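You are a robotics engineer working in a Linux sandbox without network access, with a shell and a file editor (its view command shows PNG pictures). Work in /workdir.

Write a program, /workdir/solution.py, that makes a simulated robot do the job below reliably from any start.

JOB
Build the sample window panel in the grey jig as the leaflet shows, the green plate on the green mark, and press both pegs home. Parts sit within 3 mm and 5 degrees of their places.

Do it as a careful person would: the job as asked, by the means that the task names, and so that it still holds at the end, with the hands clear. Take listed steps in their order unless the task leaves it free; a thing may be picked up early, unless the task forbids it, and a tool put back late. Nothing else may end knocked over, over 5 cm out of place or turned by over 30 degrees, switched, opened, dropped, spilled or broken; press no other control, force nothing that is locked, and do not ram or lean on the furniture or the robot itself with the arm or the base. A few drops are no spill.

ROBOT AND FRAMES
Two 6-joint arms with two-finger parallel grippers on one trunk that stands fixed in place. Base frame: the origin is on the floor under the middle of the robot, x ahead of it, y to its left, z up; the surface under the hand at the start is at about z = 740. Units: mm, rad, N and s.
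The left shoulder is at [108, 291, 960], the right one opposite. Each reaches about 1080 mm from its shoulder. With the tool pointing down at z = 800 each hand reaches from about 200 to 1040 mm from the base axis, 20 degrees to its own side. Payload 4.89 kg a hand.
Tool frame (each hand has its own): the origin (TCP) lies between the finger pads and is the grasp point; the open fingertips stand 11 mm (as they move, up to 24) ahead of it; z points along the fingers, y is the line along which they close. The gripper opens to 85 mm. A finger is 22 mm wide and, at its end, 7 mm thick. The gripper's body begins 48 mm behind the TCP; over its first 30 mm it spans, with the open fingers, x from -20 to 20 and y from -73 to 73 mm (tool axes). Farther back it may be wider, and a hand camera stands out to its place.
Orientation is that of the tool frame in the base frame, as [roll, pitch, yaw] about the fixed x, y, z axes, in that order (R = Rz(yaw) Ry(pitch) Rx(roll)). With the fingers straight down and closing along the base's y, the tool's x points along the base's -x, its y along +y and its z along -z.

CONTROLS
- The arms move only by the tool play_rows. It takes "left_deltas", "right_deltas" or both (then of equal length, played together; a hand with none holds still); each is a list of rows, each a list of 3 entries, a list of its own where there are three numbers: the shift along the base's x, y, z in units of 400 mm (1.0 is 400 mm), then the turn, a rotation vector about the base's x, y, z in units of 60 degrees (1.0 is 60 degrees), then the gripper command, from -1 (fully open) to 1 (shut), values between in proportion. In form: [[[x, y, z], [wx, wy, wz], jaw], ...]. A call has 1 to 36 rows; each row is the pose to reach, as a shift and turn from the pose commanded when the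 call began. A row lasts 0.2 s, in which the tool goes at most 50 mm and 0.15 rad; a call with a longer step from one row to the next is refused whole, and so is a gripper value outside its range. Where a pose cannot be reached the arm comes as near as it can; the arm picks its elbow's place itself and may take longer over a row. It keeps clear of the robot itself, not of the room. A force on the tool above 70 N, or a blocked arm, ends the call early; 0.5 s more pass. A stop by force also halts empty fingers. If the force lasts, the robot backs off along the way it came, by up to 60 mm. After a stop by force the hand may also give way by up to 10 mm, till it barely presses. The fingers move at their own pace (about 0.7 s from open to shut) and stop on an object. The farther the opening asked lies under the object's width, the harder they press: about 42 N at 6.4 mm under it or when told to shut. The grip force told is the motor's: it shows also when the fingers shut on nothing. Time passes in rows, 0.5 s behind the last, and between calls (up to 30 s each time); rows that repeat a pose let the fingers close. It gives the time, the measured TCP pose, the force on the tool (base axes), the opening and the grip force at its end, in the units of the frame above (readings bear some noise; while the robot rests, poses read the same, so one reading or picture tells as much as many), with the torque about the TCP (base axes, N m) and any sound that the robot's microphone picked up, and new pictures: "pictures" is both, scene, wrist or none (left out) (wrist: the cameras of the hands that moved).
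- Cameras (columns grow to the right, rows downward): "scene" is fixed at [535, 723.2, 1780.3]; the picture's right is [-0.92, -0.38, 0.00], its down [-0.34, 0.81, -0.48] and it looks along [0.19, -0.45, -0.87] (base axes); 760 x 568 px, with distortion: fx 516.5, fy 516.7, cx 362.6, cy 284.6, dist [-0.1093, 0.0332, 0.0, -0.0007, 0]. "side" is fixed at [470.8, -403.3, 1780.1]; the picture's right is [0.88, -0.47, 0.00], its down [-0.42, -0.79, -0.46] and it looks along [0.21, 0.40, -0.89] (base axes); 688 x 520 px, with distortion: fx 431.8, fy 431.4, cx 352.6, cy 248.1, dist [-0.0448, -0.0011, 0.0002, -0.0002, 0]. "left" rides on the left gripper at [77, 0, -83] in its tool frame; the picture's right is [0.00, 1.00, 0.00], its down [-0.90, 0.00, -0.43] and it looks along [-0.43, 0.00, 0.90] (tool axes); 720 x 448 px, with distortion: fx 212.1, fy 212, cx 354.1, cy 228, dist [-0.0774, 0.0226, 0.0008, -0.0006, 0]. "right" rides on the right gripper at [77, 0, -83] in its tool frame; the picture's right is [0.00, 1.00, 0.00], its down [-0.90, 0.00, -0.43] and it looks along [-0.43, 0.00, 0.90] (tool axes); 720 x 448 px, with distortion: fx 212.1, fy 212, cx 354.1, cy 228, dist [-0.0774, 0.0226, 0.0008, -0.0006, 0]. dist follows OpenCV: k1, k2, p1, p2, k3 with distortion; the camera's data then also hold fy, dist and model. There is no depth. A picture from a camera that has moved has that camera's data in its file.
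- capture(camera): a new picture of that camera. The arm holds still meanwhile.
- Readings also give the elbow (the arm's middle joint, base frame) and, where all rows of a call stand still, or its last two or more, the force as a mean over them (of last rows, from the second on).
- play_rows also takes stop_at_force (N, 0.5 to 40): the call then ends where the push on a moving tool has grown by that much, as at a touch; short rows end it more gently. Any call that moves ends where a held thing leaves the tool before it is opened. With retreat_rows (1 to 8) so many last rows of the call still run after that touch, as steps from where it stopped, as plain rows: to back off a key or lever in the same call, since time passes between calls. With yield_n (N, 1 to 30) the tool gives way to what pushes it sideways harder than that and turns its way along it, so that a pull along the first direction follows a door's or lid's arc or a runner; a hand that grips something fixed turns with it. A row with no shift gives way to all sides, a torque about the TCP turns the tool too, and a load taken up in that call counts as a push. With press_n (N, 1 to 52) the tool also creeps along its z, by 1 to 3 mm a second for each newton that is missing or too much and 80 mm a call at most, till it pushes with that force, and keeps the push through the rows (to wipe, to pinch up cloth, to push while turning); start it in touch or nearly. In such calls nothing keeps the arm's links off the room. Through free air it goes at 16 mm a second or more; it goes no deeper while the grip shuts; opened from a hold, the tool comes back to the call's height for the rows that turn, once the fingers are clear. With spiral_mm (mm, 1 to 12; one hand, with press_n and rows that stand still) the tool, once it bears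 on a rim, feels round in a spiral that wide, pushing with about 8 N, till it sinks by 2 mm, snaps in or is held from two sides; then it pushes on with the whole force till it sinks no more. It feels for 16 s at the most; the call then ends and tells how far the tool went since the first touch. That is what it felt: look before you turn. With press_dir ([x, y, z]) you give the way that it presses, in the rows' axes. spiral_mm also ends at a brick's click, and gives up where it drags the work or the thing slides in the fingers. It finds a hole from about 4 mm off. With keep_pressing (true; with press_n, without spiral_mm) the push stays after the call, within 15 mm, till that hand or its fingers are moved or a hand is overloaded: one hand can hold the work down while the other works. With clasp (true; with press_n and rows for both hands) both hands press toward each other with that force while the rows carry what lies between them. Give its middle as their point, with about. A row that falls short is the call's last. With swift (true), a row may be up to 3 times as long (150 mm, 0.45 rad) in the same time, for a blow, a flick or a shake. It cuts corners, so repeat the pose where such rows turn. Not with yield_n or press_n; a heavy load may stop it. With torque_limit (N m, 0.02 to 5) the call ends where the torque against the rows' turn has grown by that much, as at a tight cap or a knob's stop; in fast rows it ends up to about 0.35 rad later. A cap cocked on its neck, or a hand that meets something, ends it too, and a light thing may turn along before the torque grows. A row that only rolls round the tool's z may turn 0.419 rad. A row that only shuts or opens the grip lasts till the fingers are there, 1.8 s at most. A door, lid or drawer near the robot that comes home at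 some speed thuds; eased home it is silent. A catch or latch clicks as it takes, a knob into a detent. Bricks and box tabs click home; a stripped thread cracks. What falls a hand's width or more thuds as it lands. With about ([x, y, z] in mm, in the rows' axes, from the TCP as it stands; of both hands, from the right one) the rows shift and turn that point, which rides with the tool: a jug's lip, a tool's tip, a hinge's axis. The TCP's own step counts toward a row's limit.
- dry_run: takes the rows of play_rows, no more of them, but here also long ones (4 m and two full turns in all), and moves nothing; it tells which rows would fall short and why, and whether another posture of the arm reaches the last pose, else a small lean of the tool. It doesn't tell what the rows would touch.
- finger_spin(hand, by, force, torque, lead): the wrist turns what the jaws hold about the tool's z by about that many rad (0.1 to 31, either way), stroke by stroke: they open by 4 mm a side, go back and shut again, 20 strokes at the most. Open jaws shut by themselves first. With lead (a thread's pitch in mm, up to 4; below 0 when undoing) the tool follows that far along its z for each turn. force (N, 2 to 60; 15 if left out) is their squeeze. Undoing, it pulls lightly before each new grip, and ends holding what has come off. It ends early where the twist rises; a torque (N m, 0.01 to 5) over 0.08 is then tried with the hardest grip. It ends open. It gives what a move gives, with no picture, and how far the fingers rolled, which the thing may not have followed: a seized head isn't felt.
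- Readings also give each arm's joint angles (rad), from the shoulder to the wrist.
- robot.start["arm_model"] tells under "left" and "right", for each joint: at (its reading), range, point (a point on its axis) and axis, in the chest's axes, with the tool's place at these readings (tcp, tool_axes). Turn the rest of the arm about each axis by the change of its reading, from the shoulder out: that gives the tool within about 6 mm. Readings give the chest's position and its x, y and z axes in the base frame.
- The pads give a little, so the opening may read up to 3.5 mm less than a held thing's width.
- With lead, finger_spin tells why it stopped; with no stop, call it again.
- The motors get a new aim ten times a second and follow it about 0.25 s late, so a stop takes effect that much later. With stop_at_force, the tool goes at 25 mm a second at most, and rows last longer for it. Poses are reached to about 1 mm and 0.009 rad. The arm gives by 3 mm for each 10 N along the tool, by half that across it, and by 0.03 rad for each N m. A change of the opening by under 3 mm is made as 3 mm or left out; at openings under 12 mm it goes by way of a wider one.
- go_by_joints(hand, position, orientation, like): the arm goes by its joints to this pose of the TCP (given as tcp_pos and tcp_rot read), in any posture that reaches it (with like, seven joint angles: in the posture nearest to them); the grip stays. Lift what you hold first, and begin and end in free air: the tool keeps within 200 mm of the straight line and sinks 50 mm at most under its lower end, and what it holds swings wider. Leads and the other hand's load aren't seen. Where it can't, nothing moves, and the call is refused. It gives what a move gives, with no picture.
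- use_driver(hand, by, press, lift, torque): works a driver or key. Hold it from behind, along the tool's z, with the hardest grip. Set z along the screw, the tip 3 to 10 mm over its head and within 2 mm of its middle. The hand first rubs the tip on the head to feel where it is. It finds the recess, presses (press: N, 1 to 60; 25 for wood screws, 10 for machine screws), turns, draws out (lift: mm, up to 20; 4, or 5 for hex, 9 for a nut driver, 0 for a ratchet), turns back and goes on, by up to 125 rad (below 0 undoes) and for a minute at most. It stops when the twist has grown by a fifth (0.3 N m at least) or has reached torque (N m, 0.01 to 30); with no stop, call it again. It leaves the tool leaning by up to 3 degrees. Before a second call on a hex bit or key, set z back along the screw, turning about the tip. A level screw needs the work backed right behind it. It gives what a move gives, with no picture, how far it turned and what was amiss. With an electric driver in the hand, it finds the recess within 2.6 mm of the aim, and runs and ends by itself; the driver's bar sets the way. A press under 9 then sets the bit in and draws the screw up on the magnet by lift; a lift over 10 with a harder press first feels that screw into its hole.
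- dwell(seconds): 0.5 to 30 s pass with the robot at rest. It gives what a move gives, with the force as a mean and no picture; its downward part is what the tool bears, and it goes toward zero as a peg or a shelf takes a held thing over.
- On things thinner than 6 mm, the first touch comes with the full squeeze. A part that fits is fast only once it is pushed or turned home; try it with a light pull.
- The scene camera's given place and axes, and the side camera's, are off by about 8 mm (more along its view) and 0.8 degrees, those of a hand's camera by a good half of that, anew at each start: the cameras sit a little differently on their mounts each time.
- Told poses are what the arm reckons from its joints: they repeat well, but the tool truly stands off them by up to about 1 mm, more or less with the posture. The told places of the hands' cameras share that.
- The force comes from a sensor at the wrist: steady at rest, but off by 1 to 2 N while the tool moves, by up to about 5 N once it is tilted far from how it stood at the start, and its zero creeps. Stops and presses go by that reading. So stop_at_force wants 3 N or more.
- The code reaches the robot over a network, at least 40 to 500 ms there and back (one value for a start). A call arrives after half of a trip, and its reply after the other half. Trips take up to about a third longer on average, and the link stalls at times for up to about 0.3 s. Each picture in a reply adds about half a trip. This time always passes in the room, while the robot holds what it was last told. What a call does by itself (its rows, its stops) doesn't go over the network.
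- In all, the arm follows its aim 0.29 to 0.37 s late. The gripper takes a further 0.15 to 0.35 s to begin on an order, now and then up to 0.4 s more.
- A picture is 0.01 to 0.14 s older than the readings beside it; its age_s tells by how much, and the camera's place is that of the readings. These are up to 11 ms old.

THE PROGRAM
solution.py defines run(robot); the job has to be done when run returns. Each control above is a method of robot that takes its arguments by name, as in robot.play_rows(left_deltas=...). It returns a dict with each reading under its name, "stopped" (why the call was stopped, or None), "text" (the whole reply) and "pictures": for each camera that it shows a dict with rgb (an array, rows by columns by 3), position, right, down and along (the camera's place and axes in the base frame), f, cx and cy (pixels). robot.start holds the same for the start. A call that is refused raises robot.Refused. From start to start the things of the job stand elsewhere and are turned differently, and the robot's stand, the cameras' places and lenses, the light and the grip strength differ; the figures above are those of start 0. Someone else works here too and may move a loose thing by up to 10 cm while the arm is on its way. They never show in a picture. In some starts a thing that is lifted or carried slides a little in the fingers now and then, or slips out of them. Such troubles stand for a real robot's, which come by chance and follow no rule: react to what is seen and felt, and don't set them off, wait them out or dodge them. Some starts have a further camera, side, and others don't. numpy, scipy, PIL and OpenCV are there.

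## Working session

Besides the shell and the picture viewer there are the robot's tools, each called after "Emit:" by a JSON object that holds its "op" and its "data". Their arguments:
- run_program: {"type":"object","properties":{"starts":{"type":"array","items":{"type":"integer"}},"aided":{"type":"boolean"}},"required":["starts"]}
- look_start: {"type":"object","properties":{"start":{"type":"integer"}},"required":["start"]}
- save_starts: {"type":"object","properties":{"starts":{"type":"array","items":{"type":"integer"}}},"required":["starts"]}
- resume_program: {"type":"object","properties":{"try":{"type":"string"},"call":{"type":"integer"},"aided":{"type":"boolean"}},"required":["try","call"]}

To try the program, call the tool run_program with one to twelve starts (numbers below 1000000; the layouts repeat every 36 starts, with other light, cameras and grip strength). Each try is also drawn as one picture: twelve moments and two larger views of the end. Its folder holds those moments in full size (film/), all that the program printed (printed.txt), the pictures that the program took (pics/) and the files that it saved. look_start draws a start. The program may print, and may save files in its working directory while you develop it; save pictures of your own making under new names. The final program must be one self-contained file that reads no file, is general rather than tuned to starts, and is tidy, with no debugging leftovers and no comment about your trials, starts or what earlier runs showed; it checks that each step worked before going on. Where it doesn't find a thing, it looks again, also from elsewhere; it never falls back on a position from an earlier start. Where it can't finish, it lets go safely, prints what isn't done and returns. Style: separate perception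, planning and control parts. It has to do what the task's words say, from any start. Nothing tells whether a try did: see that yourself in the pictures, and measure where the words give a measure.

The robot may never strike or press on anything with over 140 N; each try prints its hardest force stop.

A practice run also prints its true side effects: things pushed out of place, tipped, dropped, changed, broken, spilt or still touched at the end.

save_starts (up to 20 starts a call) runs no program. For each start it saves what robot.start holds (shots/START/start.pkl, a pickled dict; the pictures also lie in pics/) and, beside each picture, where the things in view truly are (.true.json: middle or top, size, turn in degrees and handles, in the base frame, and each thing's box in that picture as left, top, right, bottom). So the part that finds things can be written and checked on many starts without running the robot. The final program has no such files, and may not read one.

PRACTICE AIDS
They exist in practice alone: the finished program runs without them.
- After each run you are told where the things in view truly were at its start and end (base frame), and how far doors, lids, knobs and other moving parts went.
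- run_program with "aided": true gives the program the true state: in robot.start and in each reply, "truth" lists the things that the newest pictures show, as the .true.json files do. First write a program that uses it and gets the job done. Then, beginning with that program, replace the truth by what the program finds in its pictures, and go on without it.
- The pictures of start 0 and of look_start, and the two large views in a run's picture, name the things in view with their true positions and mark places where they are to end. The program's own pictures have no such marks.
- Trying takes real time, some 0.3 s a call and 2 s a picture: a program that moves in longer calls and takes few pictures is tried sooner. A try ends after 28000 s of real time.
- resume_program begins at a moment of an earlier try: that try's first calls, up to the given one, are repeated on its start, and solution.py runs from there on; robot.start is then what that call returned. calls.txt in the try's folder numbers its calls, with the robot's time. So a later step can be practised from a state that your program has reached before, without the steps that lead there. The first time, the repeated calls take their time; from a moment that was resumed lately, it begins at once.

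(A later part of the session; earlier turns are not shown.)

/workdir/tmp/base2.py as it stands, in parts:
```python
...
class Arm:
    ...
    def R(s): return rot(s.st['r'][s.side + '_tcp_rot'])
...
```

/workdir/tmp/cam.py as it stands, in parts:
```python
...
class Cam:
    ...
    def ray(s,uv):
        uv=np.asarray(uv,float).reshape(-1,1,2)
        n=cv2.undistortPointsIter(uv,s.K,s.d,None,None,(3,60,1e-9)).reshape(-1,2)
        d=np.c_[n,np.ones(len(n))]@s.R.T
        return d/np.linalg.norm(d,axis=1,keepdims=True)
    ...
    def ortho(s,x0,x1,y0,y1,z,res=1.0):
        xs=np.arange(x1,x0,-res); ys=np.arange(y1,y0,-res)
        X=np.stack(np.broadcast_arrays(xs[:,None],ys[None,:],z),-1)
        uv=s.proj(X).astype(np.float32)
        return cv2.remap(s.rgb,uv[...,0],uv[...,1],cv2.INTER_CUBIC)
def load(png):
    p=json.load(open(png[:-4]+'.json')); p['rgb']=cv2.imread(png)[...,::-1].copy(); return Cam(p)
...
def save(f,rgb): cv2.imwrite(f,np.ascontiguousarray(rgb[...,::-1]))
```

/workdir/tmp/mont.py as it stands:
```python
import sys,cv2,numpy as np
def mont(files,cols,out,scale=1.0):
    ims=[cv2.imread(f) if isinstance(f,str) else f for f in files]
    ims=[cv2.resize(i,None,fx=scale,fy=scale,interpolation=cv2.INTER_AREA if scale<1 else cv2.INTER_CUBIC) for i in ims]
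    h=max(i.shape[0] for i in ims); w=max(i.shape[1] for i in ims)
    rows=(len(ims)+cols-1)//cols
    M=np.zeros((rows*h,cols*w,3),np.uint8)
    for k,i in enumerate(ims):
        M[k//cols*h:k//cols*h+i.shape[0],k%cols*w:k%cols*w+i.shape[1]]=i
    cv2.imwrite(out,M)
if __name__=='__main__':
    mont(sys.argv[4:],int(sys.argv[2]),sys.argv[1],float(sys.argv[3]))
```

```bash
cd /workdir; grep -v '^look\|^left\|^right' runs/005_start0/printed.txt | sed 's/array//g' | head -70; grep '^look' runs/005_start0/printed.txt | cut -c1-75; ls runs/005_start0/pics | grep png | tr '\n' ' '
```

```text
E (([0.1, 1.3, 0.6]), ([-0.4, -2. , -0.6]))
dwell (([0. , 1.4, 0.5]), ([-0.4, -2. , -0.6]))
  E (([-0.1, -0.9, -0.5]), ([-0.4, -2. , -0.6]))
  E (([-0.7, -0.2,  0.3]), ([-0.4, -2. , -0.6]))
  E (([ 0.4, -0.2, -0.1]), ([ 3.6,  7. , -0.6]))
  E (([ 0.4, -0.2, -0.1]), ([-1.6, -5. ,  0.6]))
E (([ 0.2,  0.3, -0.1]), ([-7. , -1.6, -1.2]))
dwell (([ 0.1,  0.3, -0.1]), ([-7. , -0.4, -1.2]))
  E (([0.1, 0.2, 0. ]), ([2. , 3.6, 6.8]))
  E (([ 0.1,  0.2, -0.1]), ([ 5. , -5.6, -2.2]))
  E (([-0.4, -0.5,  0.2]), ([-7. , -1.6, -3.2]))
  E (([-0.3, -0.6,  0.1]), ([ 2. ,  1.6, -1.2]))
E (([ 0.2,  0.5, -0.1]), ([ 4.6, -2. ,  3.6]))
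dwell (([ 0.2,  0.8, -0.1]), ([ 3.6, -2. ,  3.6]))
  E (([ 0.6,  0. , -0.1]), ([ 3.6, -2. ,  3.6]))
  E (([-0.6,  0.3, -0.3]), ([-7.6,  2. , -5.6]))
  E (([ 0. , -0.7, -0.2]), ([0.6, 5. , 3.6]))
  E (([0.3, 0.5, 1. ]), ([ 3.6, -3. ,  3.6]))
step [0.2, 0, 0] [0, 0, 0]
  E (([0.5, 0.7, 0.8]), ([ 3.6, -2. ,  3.6]))
  E (([0.5, 0.7, 0.8]), ([ 3.6, -2. ,  3.6]))
  E (([0.5, 0.7, 0.8]), ([ 3.6, -2. ,  3.6]))
  E (([0.5, 0.7, 0.8]), ([ 3.6, -2. ,  3.6]))
  E (([0.5, 0.7, 0.8]), ([ 3.6, -2. ,  3.6]))
step [0, 0.2, 0] [0, 0, 0]
  E (([1.4, 0.7, 1. ]), ([ 3.6, -2. ,  3.6]))
  E (([1.3, 0.7, 1. ]), ([ 3.6, -2. ,  3.6]))
  E (([1.3, 0.7, 1. ]), ([ 3.6, -2. ,  3.6]))
  E (([1.3, 0.7, 1. ]), ([ 3.6, -2. ,  3.6]))
  E (([1.3, 0.7, 1. ]), ([ 3.6, -2. ,  3.6]))
step [0, -0.2, 0] [0, 0, 0]
  E (([1.3, 0.7, 1. ]), ([ 3.6, -2. ,  3.6]))
  E (([1.3, 0.7, 1. ]), ([ 3.6, -2. ,  3.6]))
  E (([1.3, 0.7, 1. ]), ([ 3.6, -2. ,  3.6]))
  E (([1.4, 0.7, 1. ]), ([ 3.6, -2. ,  3.6]))
  E (([1.3, 0.7, 1. ]), ([ 3.6, -2. ,  3.6]))
step [0, 0, 0] [0, 0, 0.002]
  E (([1.3, 0.7, 1. ]), ([ 3.6, -2. ,  3.6]))
  E (([1.3, 0.7, 1. ]), ([ 3.6, -2. ,  3.6]))
  E (([1.3, 0.7, 1. ]), ([ 3.6, -2. ,  3.6]))
  E (([1.3, 0.7, 1. ]), ([ 3.6, -2. ,  3.6]))
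  E (([1.3, 0.7, 1. ]), ([ 3.6, -2. ,  3.6]))
step [0, 0, 0] [0, 0, -0.002]
  E (([1.3, 0.7, 1. ]), ([ 3.6, -2. ,  3.6]))
  E (([1.3, 0.7, 1. ]), ([ 3.6, -2. ,  3.6]))
  E (([1.3, 0.7, 1. ]), ([ 3.6, -2. ,  3.6]))
  E (([1.3, 0.7, 1. ]), ([ 3.6, -2. ,  3.6]))
  E (([1.3, 0.7, 1. ]), ([ 3.6, -2. ,  3.6]))
step [0, 0, 0] [0, 0.002, 0]
  E (([1.3, 0.7, 1. ]), ([ 3.6, -2. ,  3.6]))
  E (([1.3, 0.7, 1. ]), ([ 3.6, -2. ,  3.6]))
  E (([1.3, 0.7, 0.9]), ([ 1.6,  5. , -3.6]))
  E (([1.3, 0.6, 1.1]), ([ 1.6,  3. , -1.6]))
  E (([1.3, 0.6, 1.1]), ([ 1.6,  3. , -1.6]))
step [0, 0, 0] [0.002, 0, 0]
  E (([1.3, 0.6, 1.1]), ([ 1.6,  3. , -1.6]))
  E (([1.3, 0.6, 1.1]), ([ 1.6,  3. , -1.6]))
  E (([1.3, 0.6, 1.1]), ([10.6,  5. , -1.6]))
  E (([1.3, 0.5, 1.1]), ([10.6,  5. , -1.6]))
  E (([1.3, 0.5, 1.1]), ([10.6,  5. , -1.6]))
time_s: 71.8
chest position: [-0.2, 0.0, 960.1]
chest axes: [[1.0, 0.0, 0.0], [0.0, 1.0, 0.0], [0.0, 0.0, 1.0]]
look left t 73.1 [734.8 169.9 929.6] [ 3.14e+00 -2.00e-03  3.14e+00] F [ 0.
look left t 77.0 [734.8 169.8 930. ] [ 3.14  -0.004  1.573] F [ 0.2  0.3 -0
look left t 83.9 [735.3 169.9 930.1] [ 3.14   0.005 -1.573] F [ 0.1  0.2 -0
look left t 87.0 [735.  170.6 929.9] [-3.137e+00  2.000e-03 -5.220e-01] F [
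look left t 93.8 [734.7 169.5 929.8] [-3.138 -0.438 -3.14 ] F [ 1.6 -0.1  0
look left t 96.6 [735.1 169.9 929.8] [ 2.791  0.264 -3.142] F [ 0.2  0.  -0
look left t 99.3 [735.3 170.1 930.3] [-2.798e+00 -2.000e-03 -3.141e+00] F [
look left t 101.8 [689.8 329.9 850.3] [-3.139e+00 -2.000e-03 -3.141e+00] F 
look left t 104.8 [689.7  10.  829.2] [ 3.140e+00 -3.000e-03  3.142e+00] F 
look left t 108.7 [735.4 170.1 870.3] [-3.142e+00  2.000e-03 -1.576e+00] F 
look left t 115.6 [735.3 169.7 870.1] [-3.142  0.005  1.571] F [-0.1 -0.1 -
look left t 121.9 [739.7 444.9 920.5] [-3.141e+00 -2.000e-03 -3.136e+00] F 
look left t 124.1 [740.  589.7 919.5] [ 3.140e+00 -2.000e-03  3.138e+00] F 
look left t 126.2 [719.5 550.1 835.5] [ 3.138e+00 -2.000e-03  3.138e+00] F 
look left t 128.1 [720.6 628.4 835. ] [-3.136e+00  2.000e-03 -3.137e+00] F 
look left t 129.8 [720.4 589.7 834.8] [ 3.138e+00 -2.000e-03  3.139e+00] F 
look left t 132.0 [719.8 478.2 835.1] [ 3.14e+00  2.00e-03 -3.14e+00] F [-0
look left t 135.9 [739.9 515.1 839.9] [-3.135e+00  1.000e-03 -1.571e+00] F 
look left t 137.8 [739.8 514.9 900.1] [ 3.140e+00 -2.000e-03 -1.573e+00] F 
look left t 144.8 [740.  599.5 899.6] [3.14  0.    1.574] F [ 0.   0.1 -0.3
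look left t 146.6 [739.8 640.7 840.2] [3.140e+00 2.000e-03 1.576e+00] F [ 0
look left t 150.5 [880.2 689.8 840.1] [-3.14e+00 -2.00e-03  3.14e+00] F [ 0
look left t 154.4 [839.8 700.1 825. ] [-3.140e+00 -2.000e-03  1.569e+00] F 
look left t 163.4 [735.5 170.  900.4] [-3.138e+00 -2.000e-03  3.140e+00] F 
look left t 166.7 [735.5 170.  900.4] [-3.138e+00 -2.000e-03  3.140e+00] F 
look left t 169.8 [735.5 170.  900.4] [-3.138e+00 -2.000e-03  3.140e+00] F 
look left t 173.0 [735.5 170.  900.4] [-3.138e+00 -2.000e-03  3.140e+00] F 
look right t 181.1 [ 775.1 -170.3  959.7] [-3.141  0.     3.142] F [-0.1  0
look right t 185.0 [ 775.3 -170.5  930.5] [-3.138e+00  3.000e-03 -1.573e+00
look right t 192.0 [ 775.  -169.7  930. ] [3.14  0.    1.571] F [-0.9  0.  
look right t 195.8 [ 679.8 -170.1  850. ] [ 3.136  0.    -3.14 ] F [0.1 0.1
look right t 198.6 [699.3 100.2 959.4] [ 3.141e+00 -2.000e-03  3.141e+00] F
look right t 202.5 [700.3 100.  960.4] [-3.14   0.    -1.571] F [ 0.2 -0.4 
look right t 209.4 [700.7 100.1 960. ] [-3.138e+00  2.000e-03  1.573e+00] F
000_left.png 000_right.png 000_scene.png 000_side.png 068_left.png 071_left.png 075_left.png 077_left.png 081_left.png 083_left.png 086_left.png 088_left.png 091_left.png 093_left.png 097_left.png 101_left.png 103_left.png 105_left.png 107_left.png 110_left.png 112_left.png 115_left.png 117_left.png 121_left.png 123_left.png 125_left.png 128_left.png 134_left.png 137_left.png 140_left.png 144_left.png 148_right.png 151_right.png 154_right.png 157_right.png 159_right.png 161_right.png 165_right.png 
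```

```bash
cd /workdir
python3 - <<'E'
import sys; sys.path.insert(0,'tmp')
from mont import *
P='runs/005_start0/pics/'
def crop(f,x,y,w=240,h=150): return cv2.imread(P+f+'.png')[y:y+h,x:x+w]
mont([P+f+'_left.png' for f in ('107','112','115','128')],2,'tmp/a.png',1.3)
E
```

```text
(no output)
```

View /workdir/tmp/a.png

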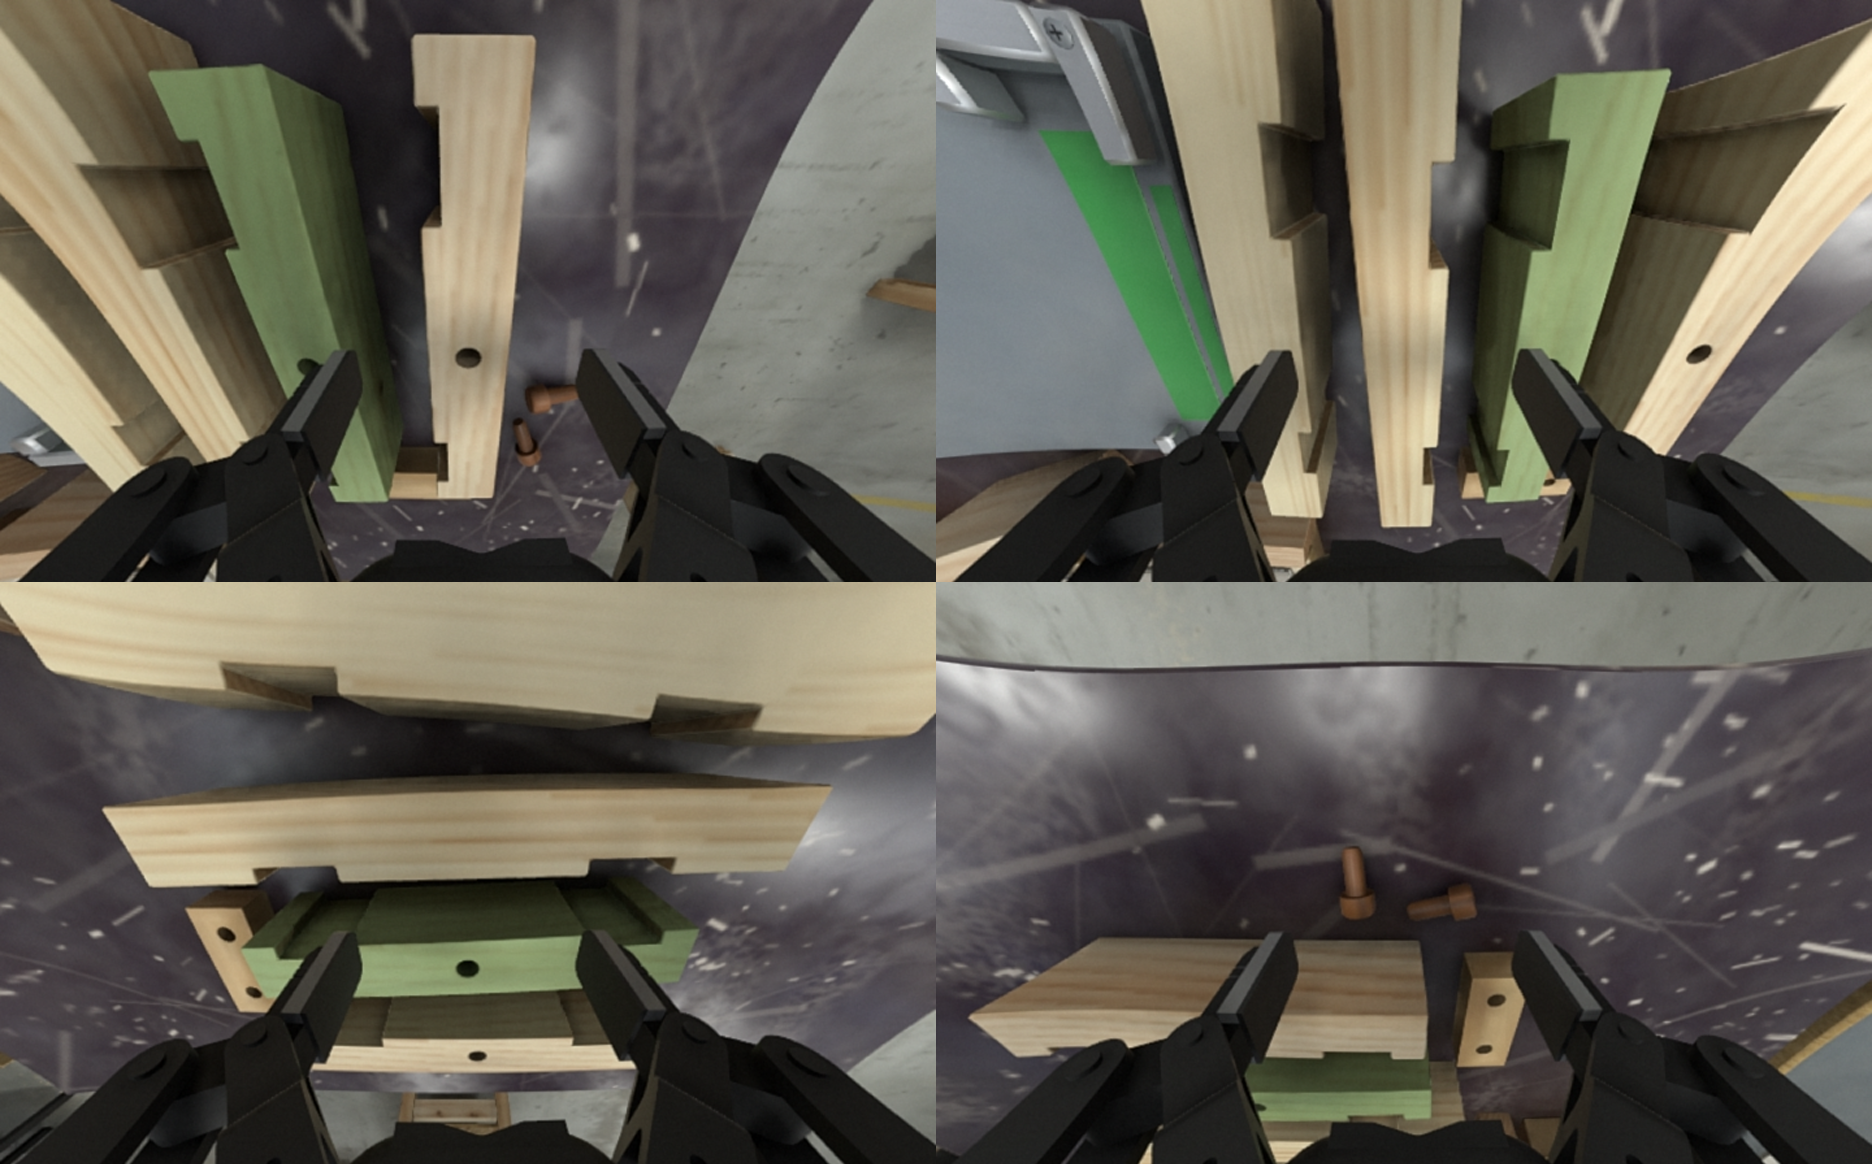

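```bash
cd /workdir/tmp; cat > ba.py <<'E'
from cam import *
from scipy.optimize import least_squares
from scipy.spatial.transform import Rotation as Rot
from scipy.sparse import lil_matrix
import copy,itertools
def expm(w): return Rot.from_rotvec(w).as_matrix()
def gmask(c):
    m=np.full(c.rgb.shape[:2],255,np.uint8)
    cv2.fillPoly(m,[np.array([(0,430),(120,335),(200,320),(245,255),(295,255),(295,310),(270,400),(450,400),(425,310),(425,255),(475,255),(520,320),(610,335),(720,430),(720,448),(0,448)])],0)
    return m
def corr(c,x):
    c=copy.copy(c); c.p=c.p+c.R@x[:3]; c.R=c.R@expm(x[3:6]); return c
def tracks(cs):
    sift=cv2.SIFT_create(3000,contrastThreshold=0.015); F=[]
    for c in cs:
        g=cv2.cvtColor(c.rgb,cv2.COLOR_RGB2GRAY); k,d=sift.detectAndCompute(g,gmask(c))
        F.append((np.array([q.pt for q in k])-0.25,d))
    M=[]
    for i,j in itertools.combinations(range(len(cs)),2):
        if np.linalg.norm(cs[i].p-cs[j].p)<30: continue
        m=cv2.BFMatcher().knnMatch(F[i][1],F[j][1],k=2)
        m=np.array([(a.queryIdx,a.trainIdx) for a,b in m if a.distance<0.72*b.distance]).reshape(-1,2)
        if len(m)<5: continue
        u,v=F[i][0][m[:,0]],F[j][0][m[:,1]]
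        r,X=gap(cs[i],cs[j],cs[i].ray(u),cs[j].ray(v))
        ok=(abs(r)<8)&(X[:,2]>715)&(X[:,2]<830)
        if ok.sum()>4: M.append((i,j,cs[i].ray(u[ok])@cs[i].R,cs[j].ray(v[ok])@cs[j].R))
    return M
def gap(a,b,d,e):
    n=np.cross(d,e); s=np.linalg.norm(n,axis=1); B=b.p-a.p
    t=np.einsum('ij,ij->i',np.cross(B,e),n)/s**2; u=np.einsum('ij,ij->i',np.cross(B,d),n)/s**2
    return (n@B)/s/np.sqrt(t*t+u*u)*212, a.p+d*t[:,None]
def solve(cs,M,sp=None):
    n=len(cs)
    def cams(x): return [corr(corr(c,x[6+6*i:12+6*i]) if sp else c,x[:6]) for i,c in enumerate(cs)]
    def f(x):
        C=cams(x); r=np.concatenate([gap(C[i],C[j],d@C[i].R.T,e@C[j].R.T)[0] for i,j,d,e in M])/0.3
        r=np.sign(r)*np.sqrt(2*np.log1p(r*r/2))
        return np.r_[r,x[6:]/np.tile([sp[0]]*3+[sp[1]]*3,n)] if sp else r
    x=np.zeros(6+(6*n if sp else 0))
    s=least_squares(f,x,x_scale=np.tile([1,1,1,.003,.003,.003],len(x)//6))
    C=cams(s.x); R=[gap(C[i],C[j],d@C[i].R.T,e@C[j].R.T) for i,j,d,e in M]
    r=np.concatenate([a for a,b in R]); X=np.concatenate([b for a,b in R])
    print('n',len(r),'mad px',1.48*np.median(abs(r)),np.round(s.x[:3],2),np.round(s.x[3:6]*1000,2))
    return s.x,C,X[abs(r)<0.4]
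if __name__=='__main__':
    P='../runs/005_start0/pics/'; out={}
    for side,names in (('left','068 071 075 077 081 083 086 088 091 093 097 101 103 117 121 123 125 128'),('right','148 151 154 157 159 161 165')):
        names=names.split(); cs=[load(P+f'{n}_{side}.png') for n in names]
        M=tracks(cs); x,C,X=solve(cs,M); out[side]=x
        h,e=np.histogram(X[:,2],np.arange(730,810,1)); print([(int(a),int(b)) for a,b in zip(e,h) if b>0.02*len(X)])
        x,C,X=solve(cs,M,(0.3,0.001))
        h,e=np.histogram(X[:,2],np.arange(730,810,1)); print([(int(a),int(b)) for a,b in zip(e,h) if b>0.02*len(X)])
        for n,c,q in zip(names,cs,x[6:].reshape(-1,6)): print(n,np.round(c.R@q[:3],2),np.round(c.R@q[3:]*1000,1)); 
        out[side+'C']=dict(zip(names,C))
    pickle.dump(out,open('cal005.pkl','wb'))
E
time python3 ba.py
```

```text
n 2192 mad px 0.26548565804077484 [-3.19  1.34 12.35] [-3.3   2.69  4.13]
[(738, 67), (739, 151), (740, 134), (741, 66), (756, 43), (757, 97), (758, 222), (759, 100), (760, 43), (780, 46), (781, 111), (782, 38), (802, 49)]
n 2192 mad px 0.21781420165022855 [-3.12  1.5  12.14] [-2.74  2.49  3.59]
[(738, 59), (739, 151), (740, 144), (741, 86), (757, 112), (758, 232), (759, 120), (780, 40), (781, 108), (782, 47), (802, 57)]
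068 [-0.11  0.11 -0.05] [ 0.4 -0.3 -0.1]
071 [-0.07 -0.1   0.15] [0.2 0.  0.5]
075 [-0.03  0.11  0.09] [ 0.1 -0.2 -0.1]
077 [-0.16  0.09 -0.02] [0.2 0.1 0.1]
081 [0.03 0.19 0.11] [-0.  -0.1 -0.8]
083 [-0.07 -0.08 -0.08] [ 0.4  0.1 -0.3]
086 [-0.09 -0.17 -0.02] [-0.3  0.1  0.9]
088 [-0.24 -0.02 -0.01] [-0.4  0.3  1. ]
091 [ 0.05 -0.04  0.03] [ 0.2 -0.  -0.1]
093 [ 0.16 -0.14 -0.11] [-0.   0.7  0. ]
097 [ 0.22  0.14 -0.01] [-0.1  0.1  0.5]
101 [ 0.24 -0.09  0.03] [-0.1 -0.  -1.2]
103 [ 0.16 -0.02  0.14] [-0.5  0.6 -0.1]
117 [ 0.02 -0.06  0.02] [-0.1 -0.5 -0.2]
121 [ 0.08  0.05 -0.22] [0.3 0.2 0.1]
123 [-0.12 -0.05 -0.11] [0.2 0.1 0. ]
125 [-0.06  0.18  0.24] [ 0.2 -1.   0.1]
128 [-0.02 -0.1  -0.16] [ 0.4 -0.3 -0.2]
n 1489 mad px 0.2666588093573716 [ -1.21   8.88 -15.89] [-4.13 -0.55  3.78]
[(756, 45), (757, 42), (796, 86), (797, 453), (798, 282), (799, 45)]
n 1489 mad px 0.22329453611042227 [ -1.02  25.25 -50.03] [-4.03 -1.09  3.15]
[(794, 46), (795, 44)]
148 [-0.09 -0.1   0.  ] [ 0.7 -0.1 -0.5]
151 [ 0.04  0.12 -0.05] [-0.2 -0.2 -1. ]
154 [0.18 0.14 0.22] [-0.4 -0.   0.3]
157 [-0.19 -0.09 -0.08] [ 0.1 -0.1  0. ]
159 [ 0.01 -0.03  0.21] [-0.5  0.5  0.2]
161 [-0.02  0.12 -0.02] [ 0.4 -0.2  0.5]
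165 [ 0.06 -0.16 -0.28] [ 0.2 -0.1  0.4]
real	0m14.376s
user	0m18.980s
sys	0m0.349s
```

```bash
cd /workdir/tmp; cat > orth.py <<'E'
from ba import *
def grid(im,x0,x1,y0,y1,res,step=10):
    im=im.copy()
    for x in np.arange(np.ceil(x0/step)*step,x1,step):
        r=int(round((x1-x)/res)); cv2.line(im,(0,r),(8,r),(255,255,0),1); cv2.putText(im,f'{x:.0f}',(9,r+4),0,0.35,(255,255,0),1)
        for y in np.arange(np.ceil(y0/step)*step,y1,step): im[min(r,im.shape[0]-1),min(int(round((y1-y)/res)),im.shape[1]-1)]=(255,0,0)
    for y in np.arange(np.ceil(y0/step)*step,y1,step):
        r=int(round((y1-y)/res)); cv2.line(im,(r,0),(r,8),(255,255,0),1); cv2.putText(im,f'{y:.0f}',(r-10,19),0,0.35,(255,255,0),1)
    return im
def view(c,x0,x1,y0,y1,z,res,step=10): return grid(c.ortho(x0,x1,y0,y1,z,res),x0,x1,y0,y1,res,step)
O=pickle.load(open('cal005.pkl','rb')); C=O['leftC']
E
python3 - <<'E'
from orth import *
a=view(C['081'],580,890,-50,390,758,0.4,20)
b=np.hstack([view(C['091'],585,685,-40,70,z,0.2) for z in (758,783)])
save('a.png',np.vstack([a,b]))
E
```

```text
(no output)
```

View /workdir/tmp/a.png

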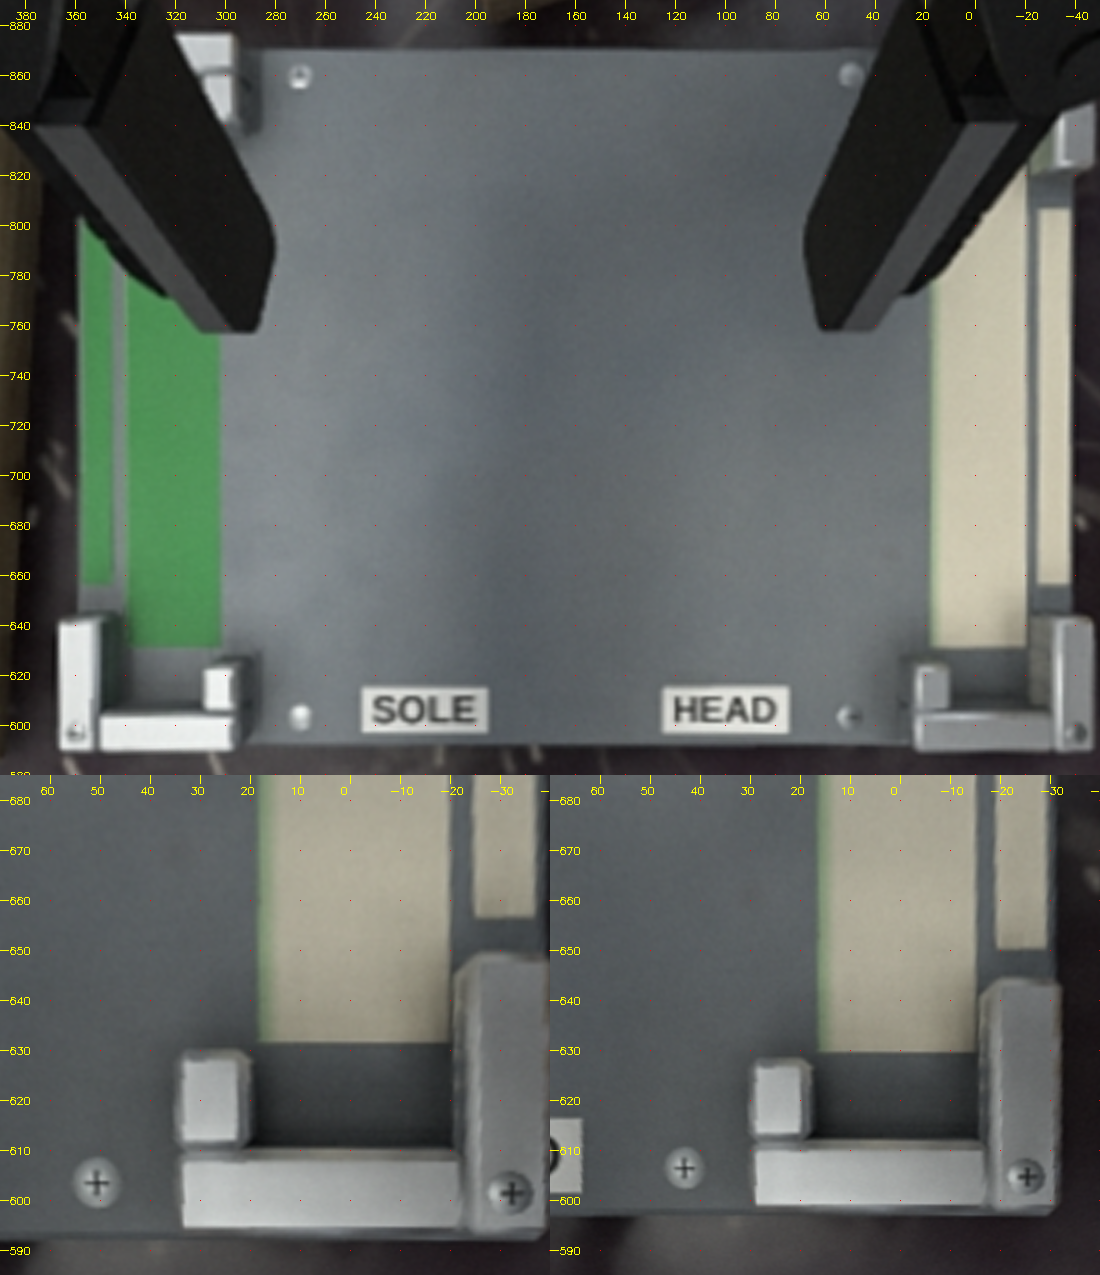

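```bash
cd /workdir/tmp
python3 - <<'E'
from orth import *
P='../runs/005_start0/pics/'
x=O['left'][:6]
def L(n): return corr(load(P+n+'_left.png'),x)
a=view(L('107'),600,760,595,660,803,0.16,10)
b=view(L('112'),620,780,445,510,803,0.16,10)
c=view(L('128'),780,900,660,730,750,0.12,10)
d=view(L('125'),860,960,510,650,768,0.2,10)
from mont import mont
mont([i[...,::-1] for i in (np.hstack([a,b]),c)],2,'a.png')
save('b.png',d)
E
```

```text
(no output)
```

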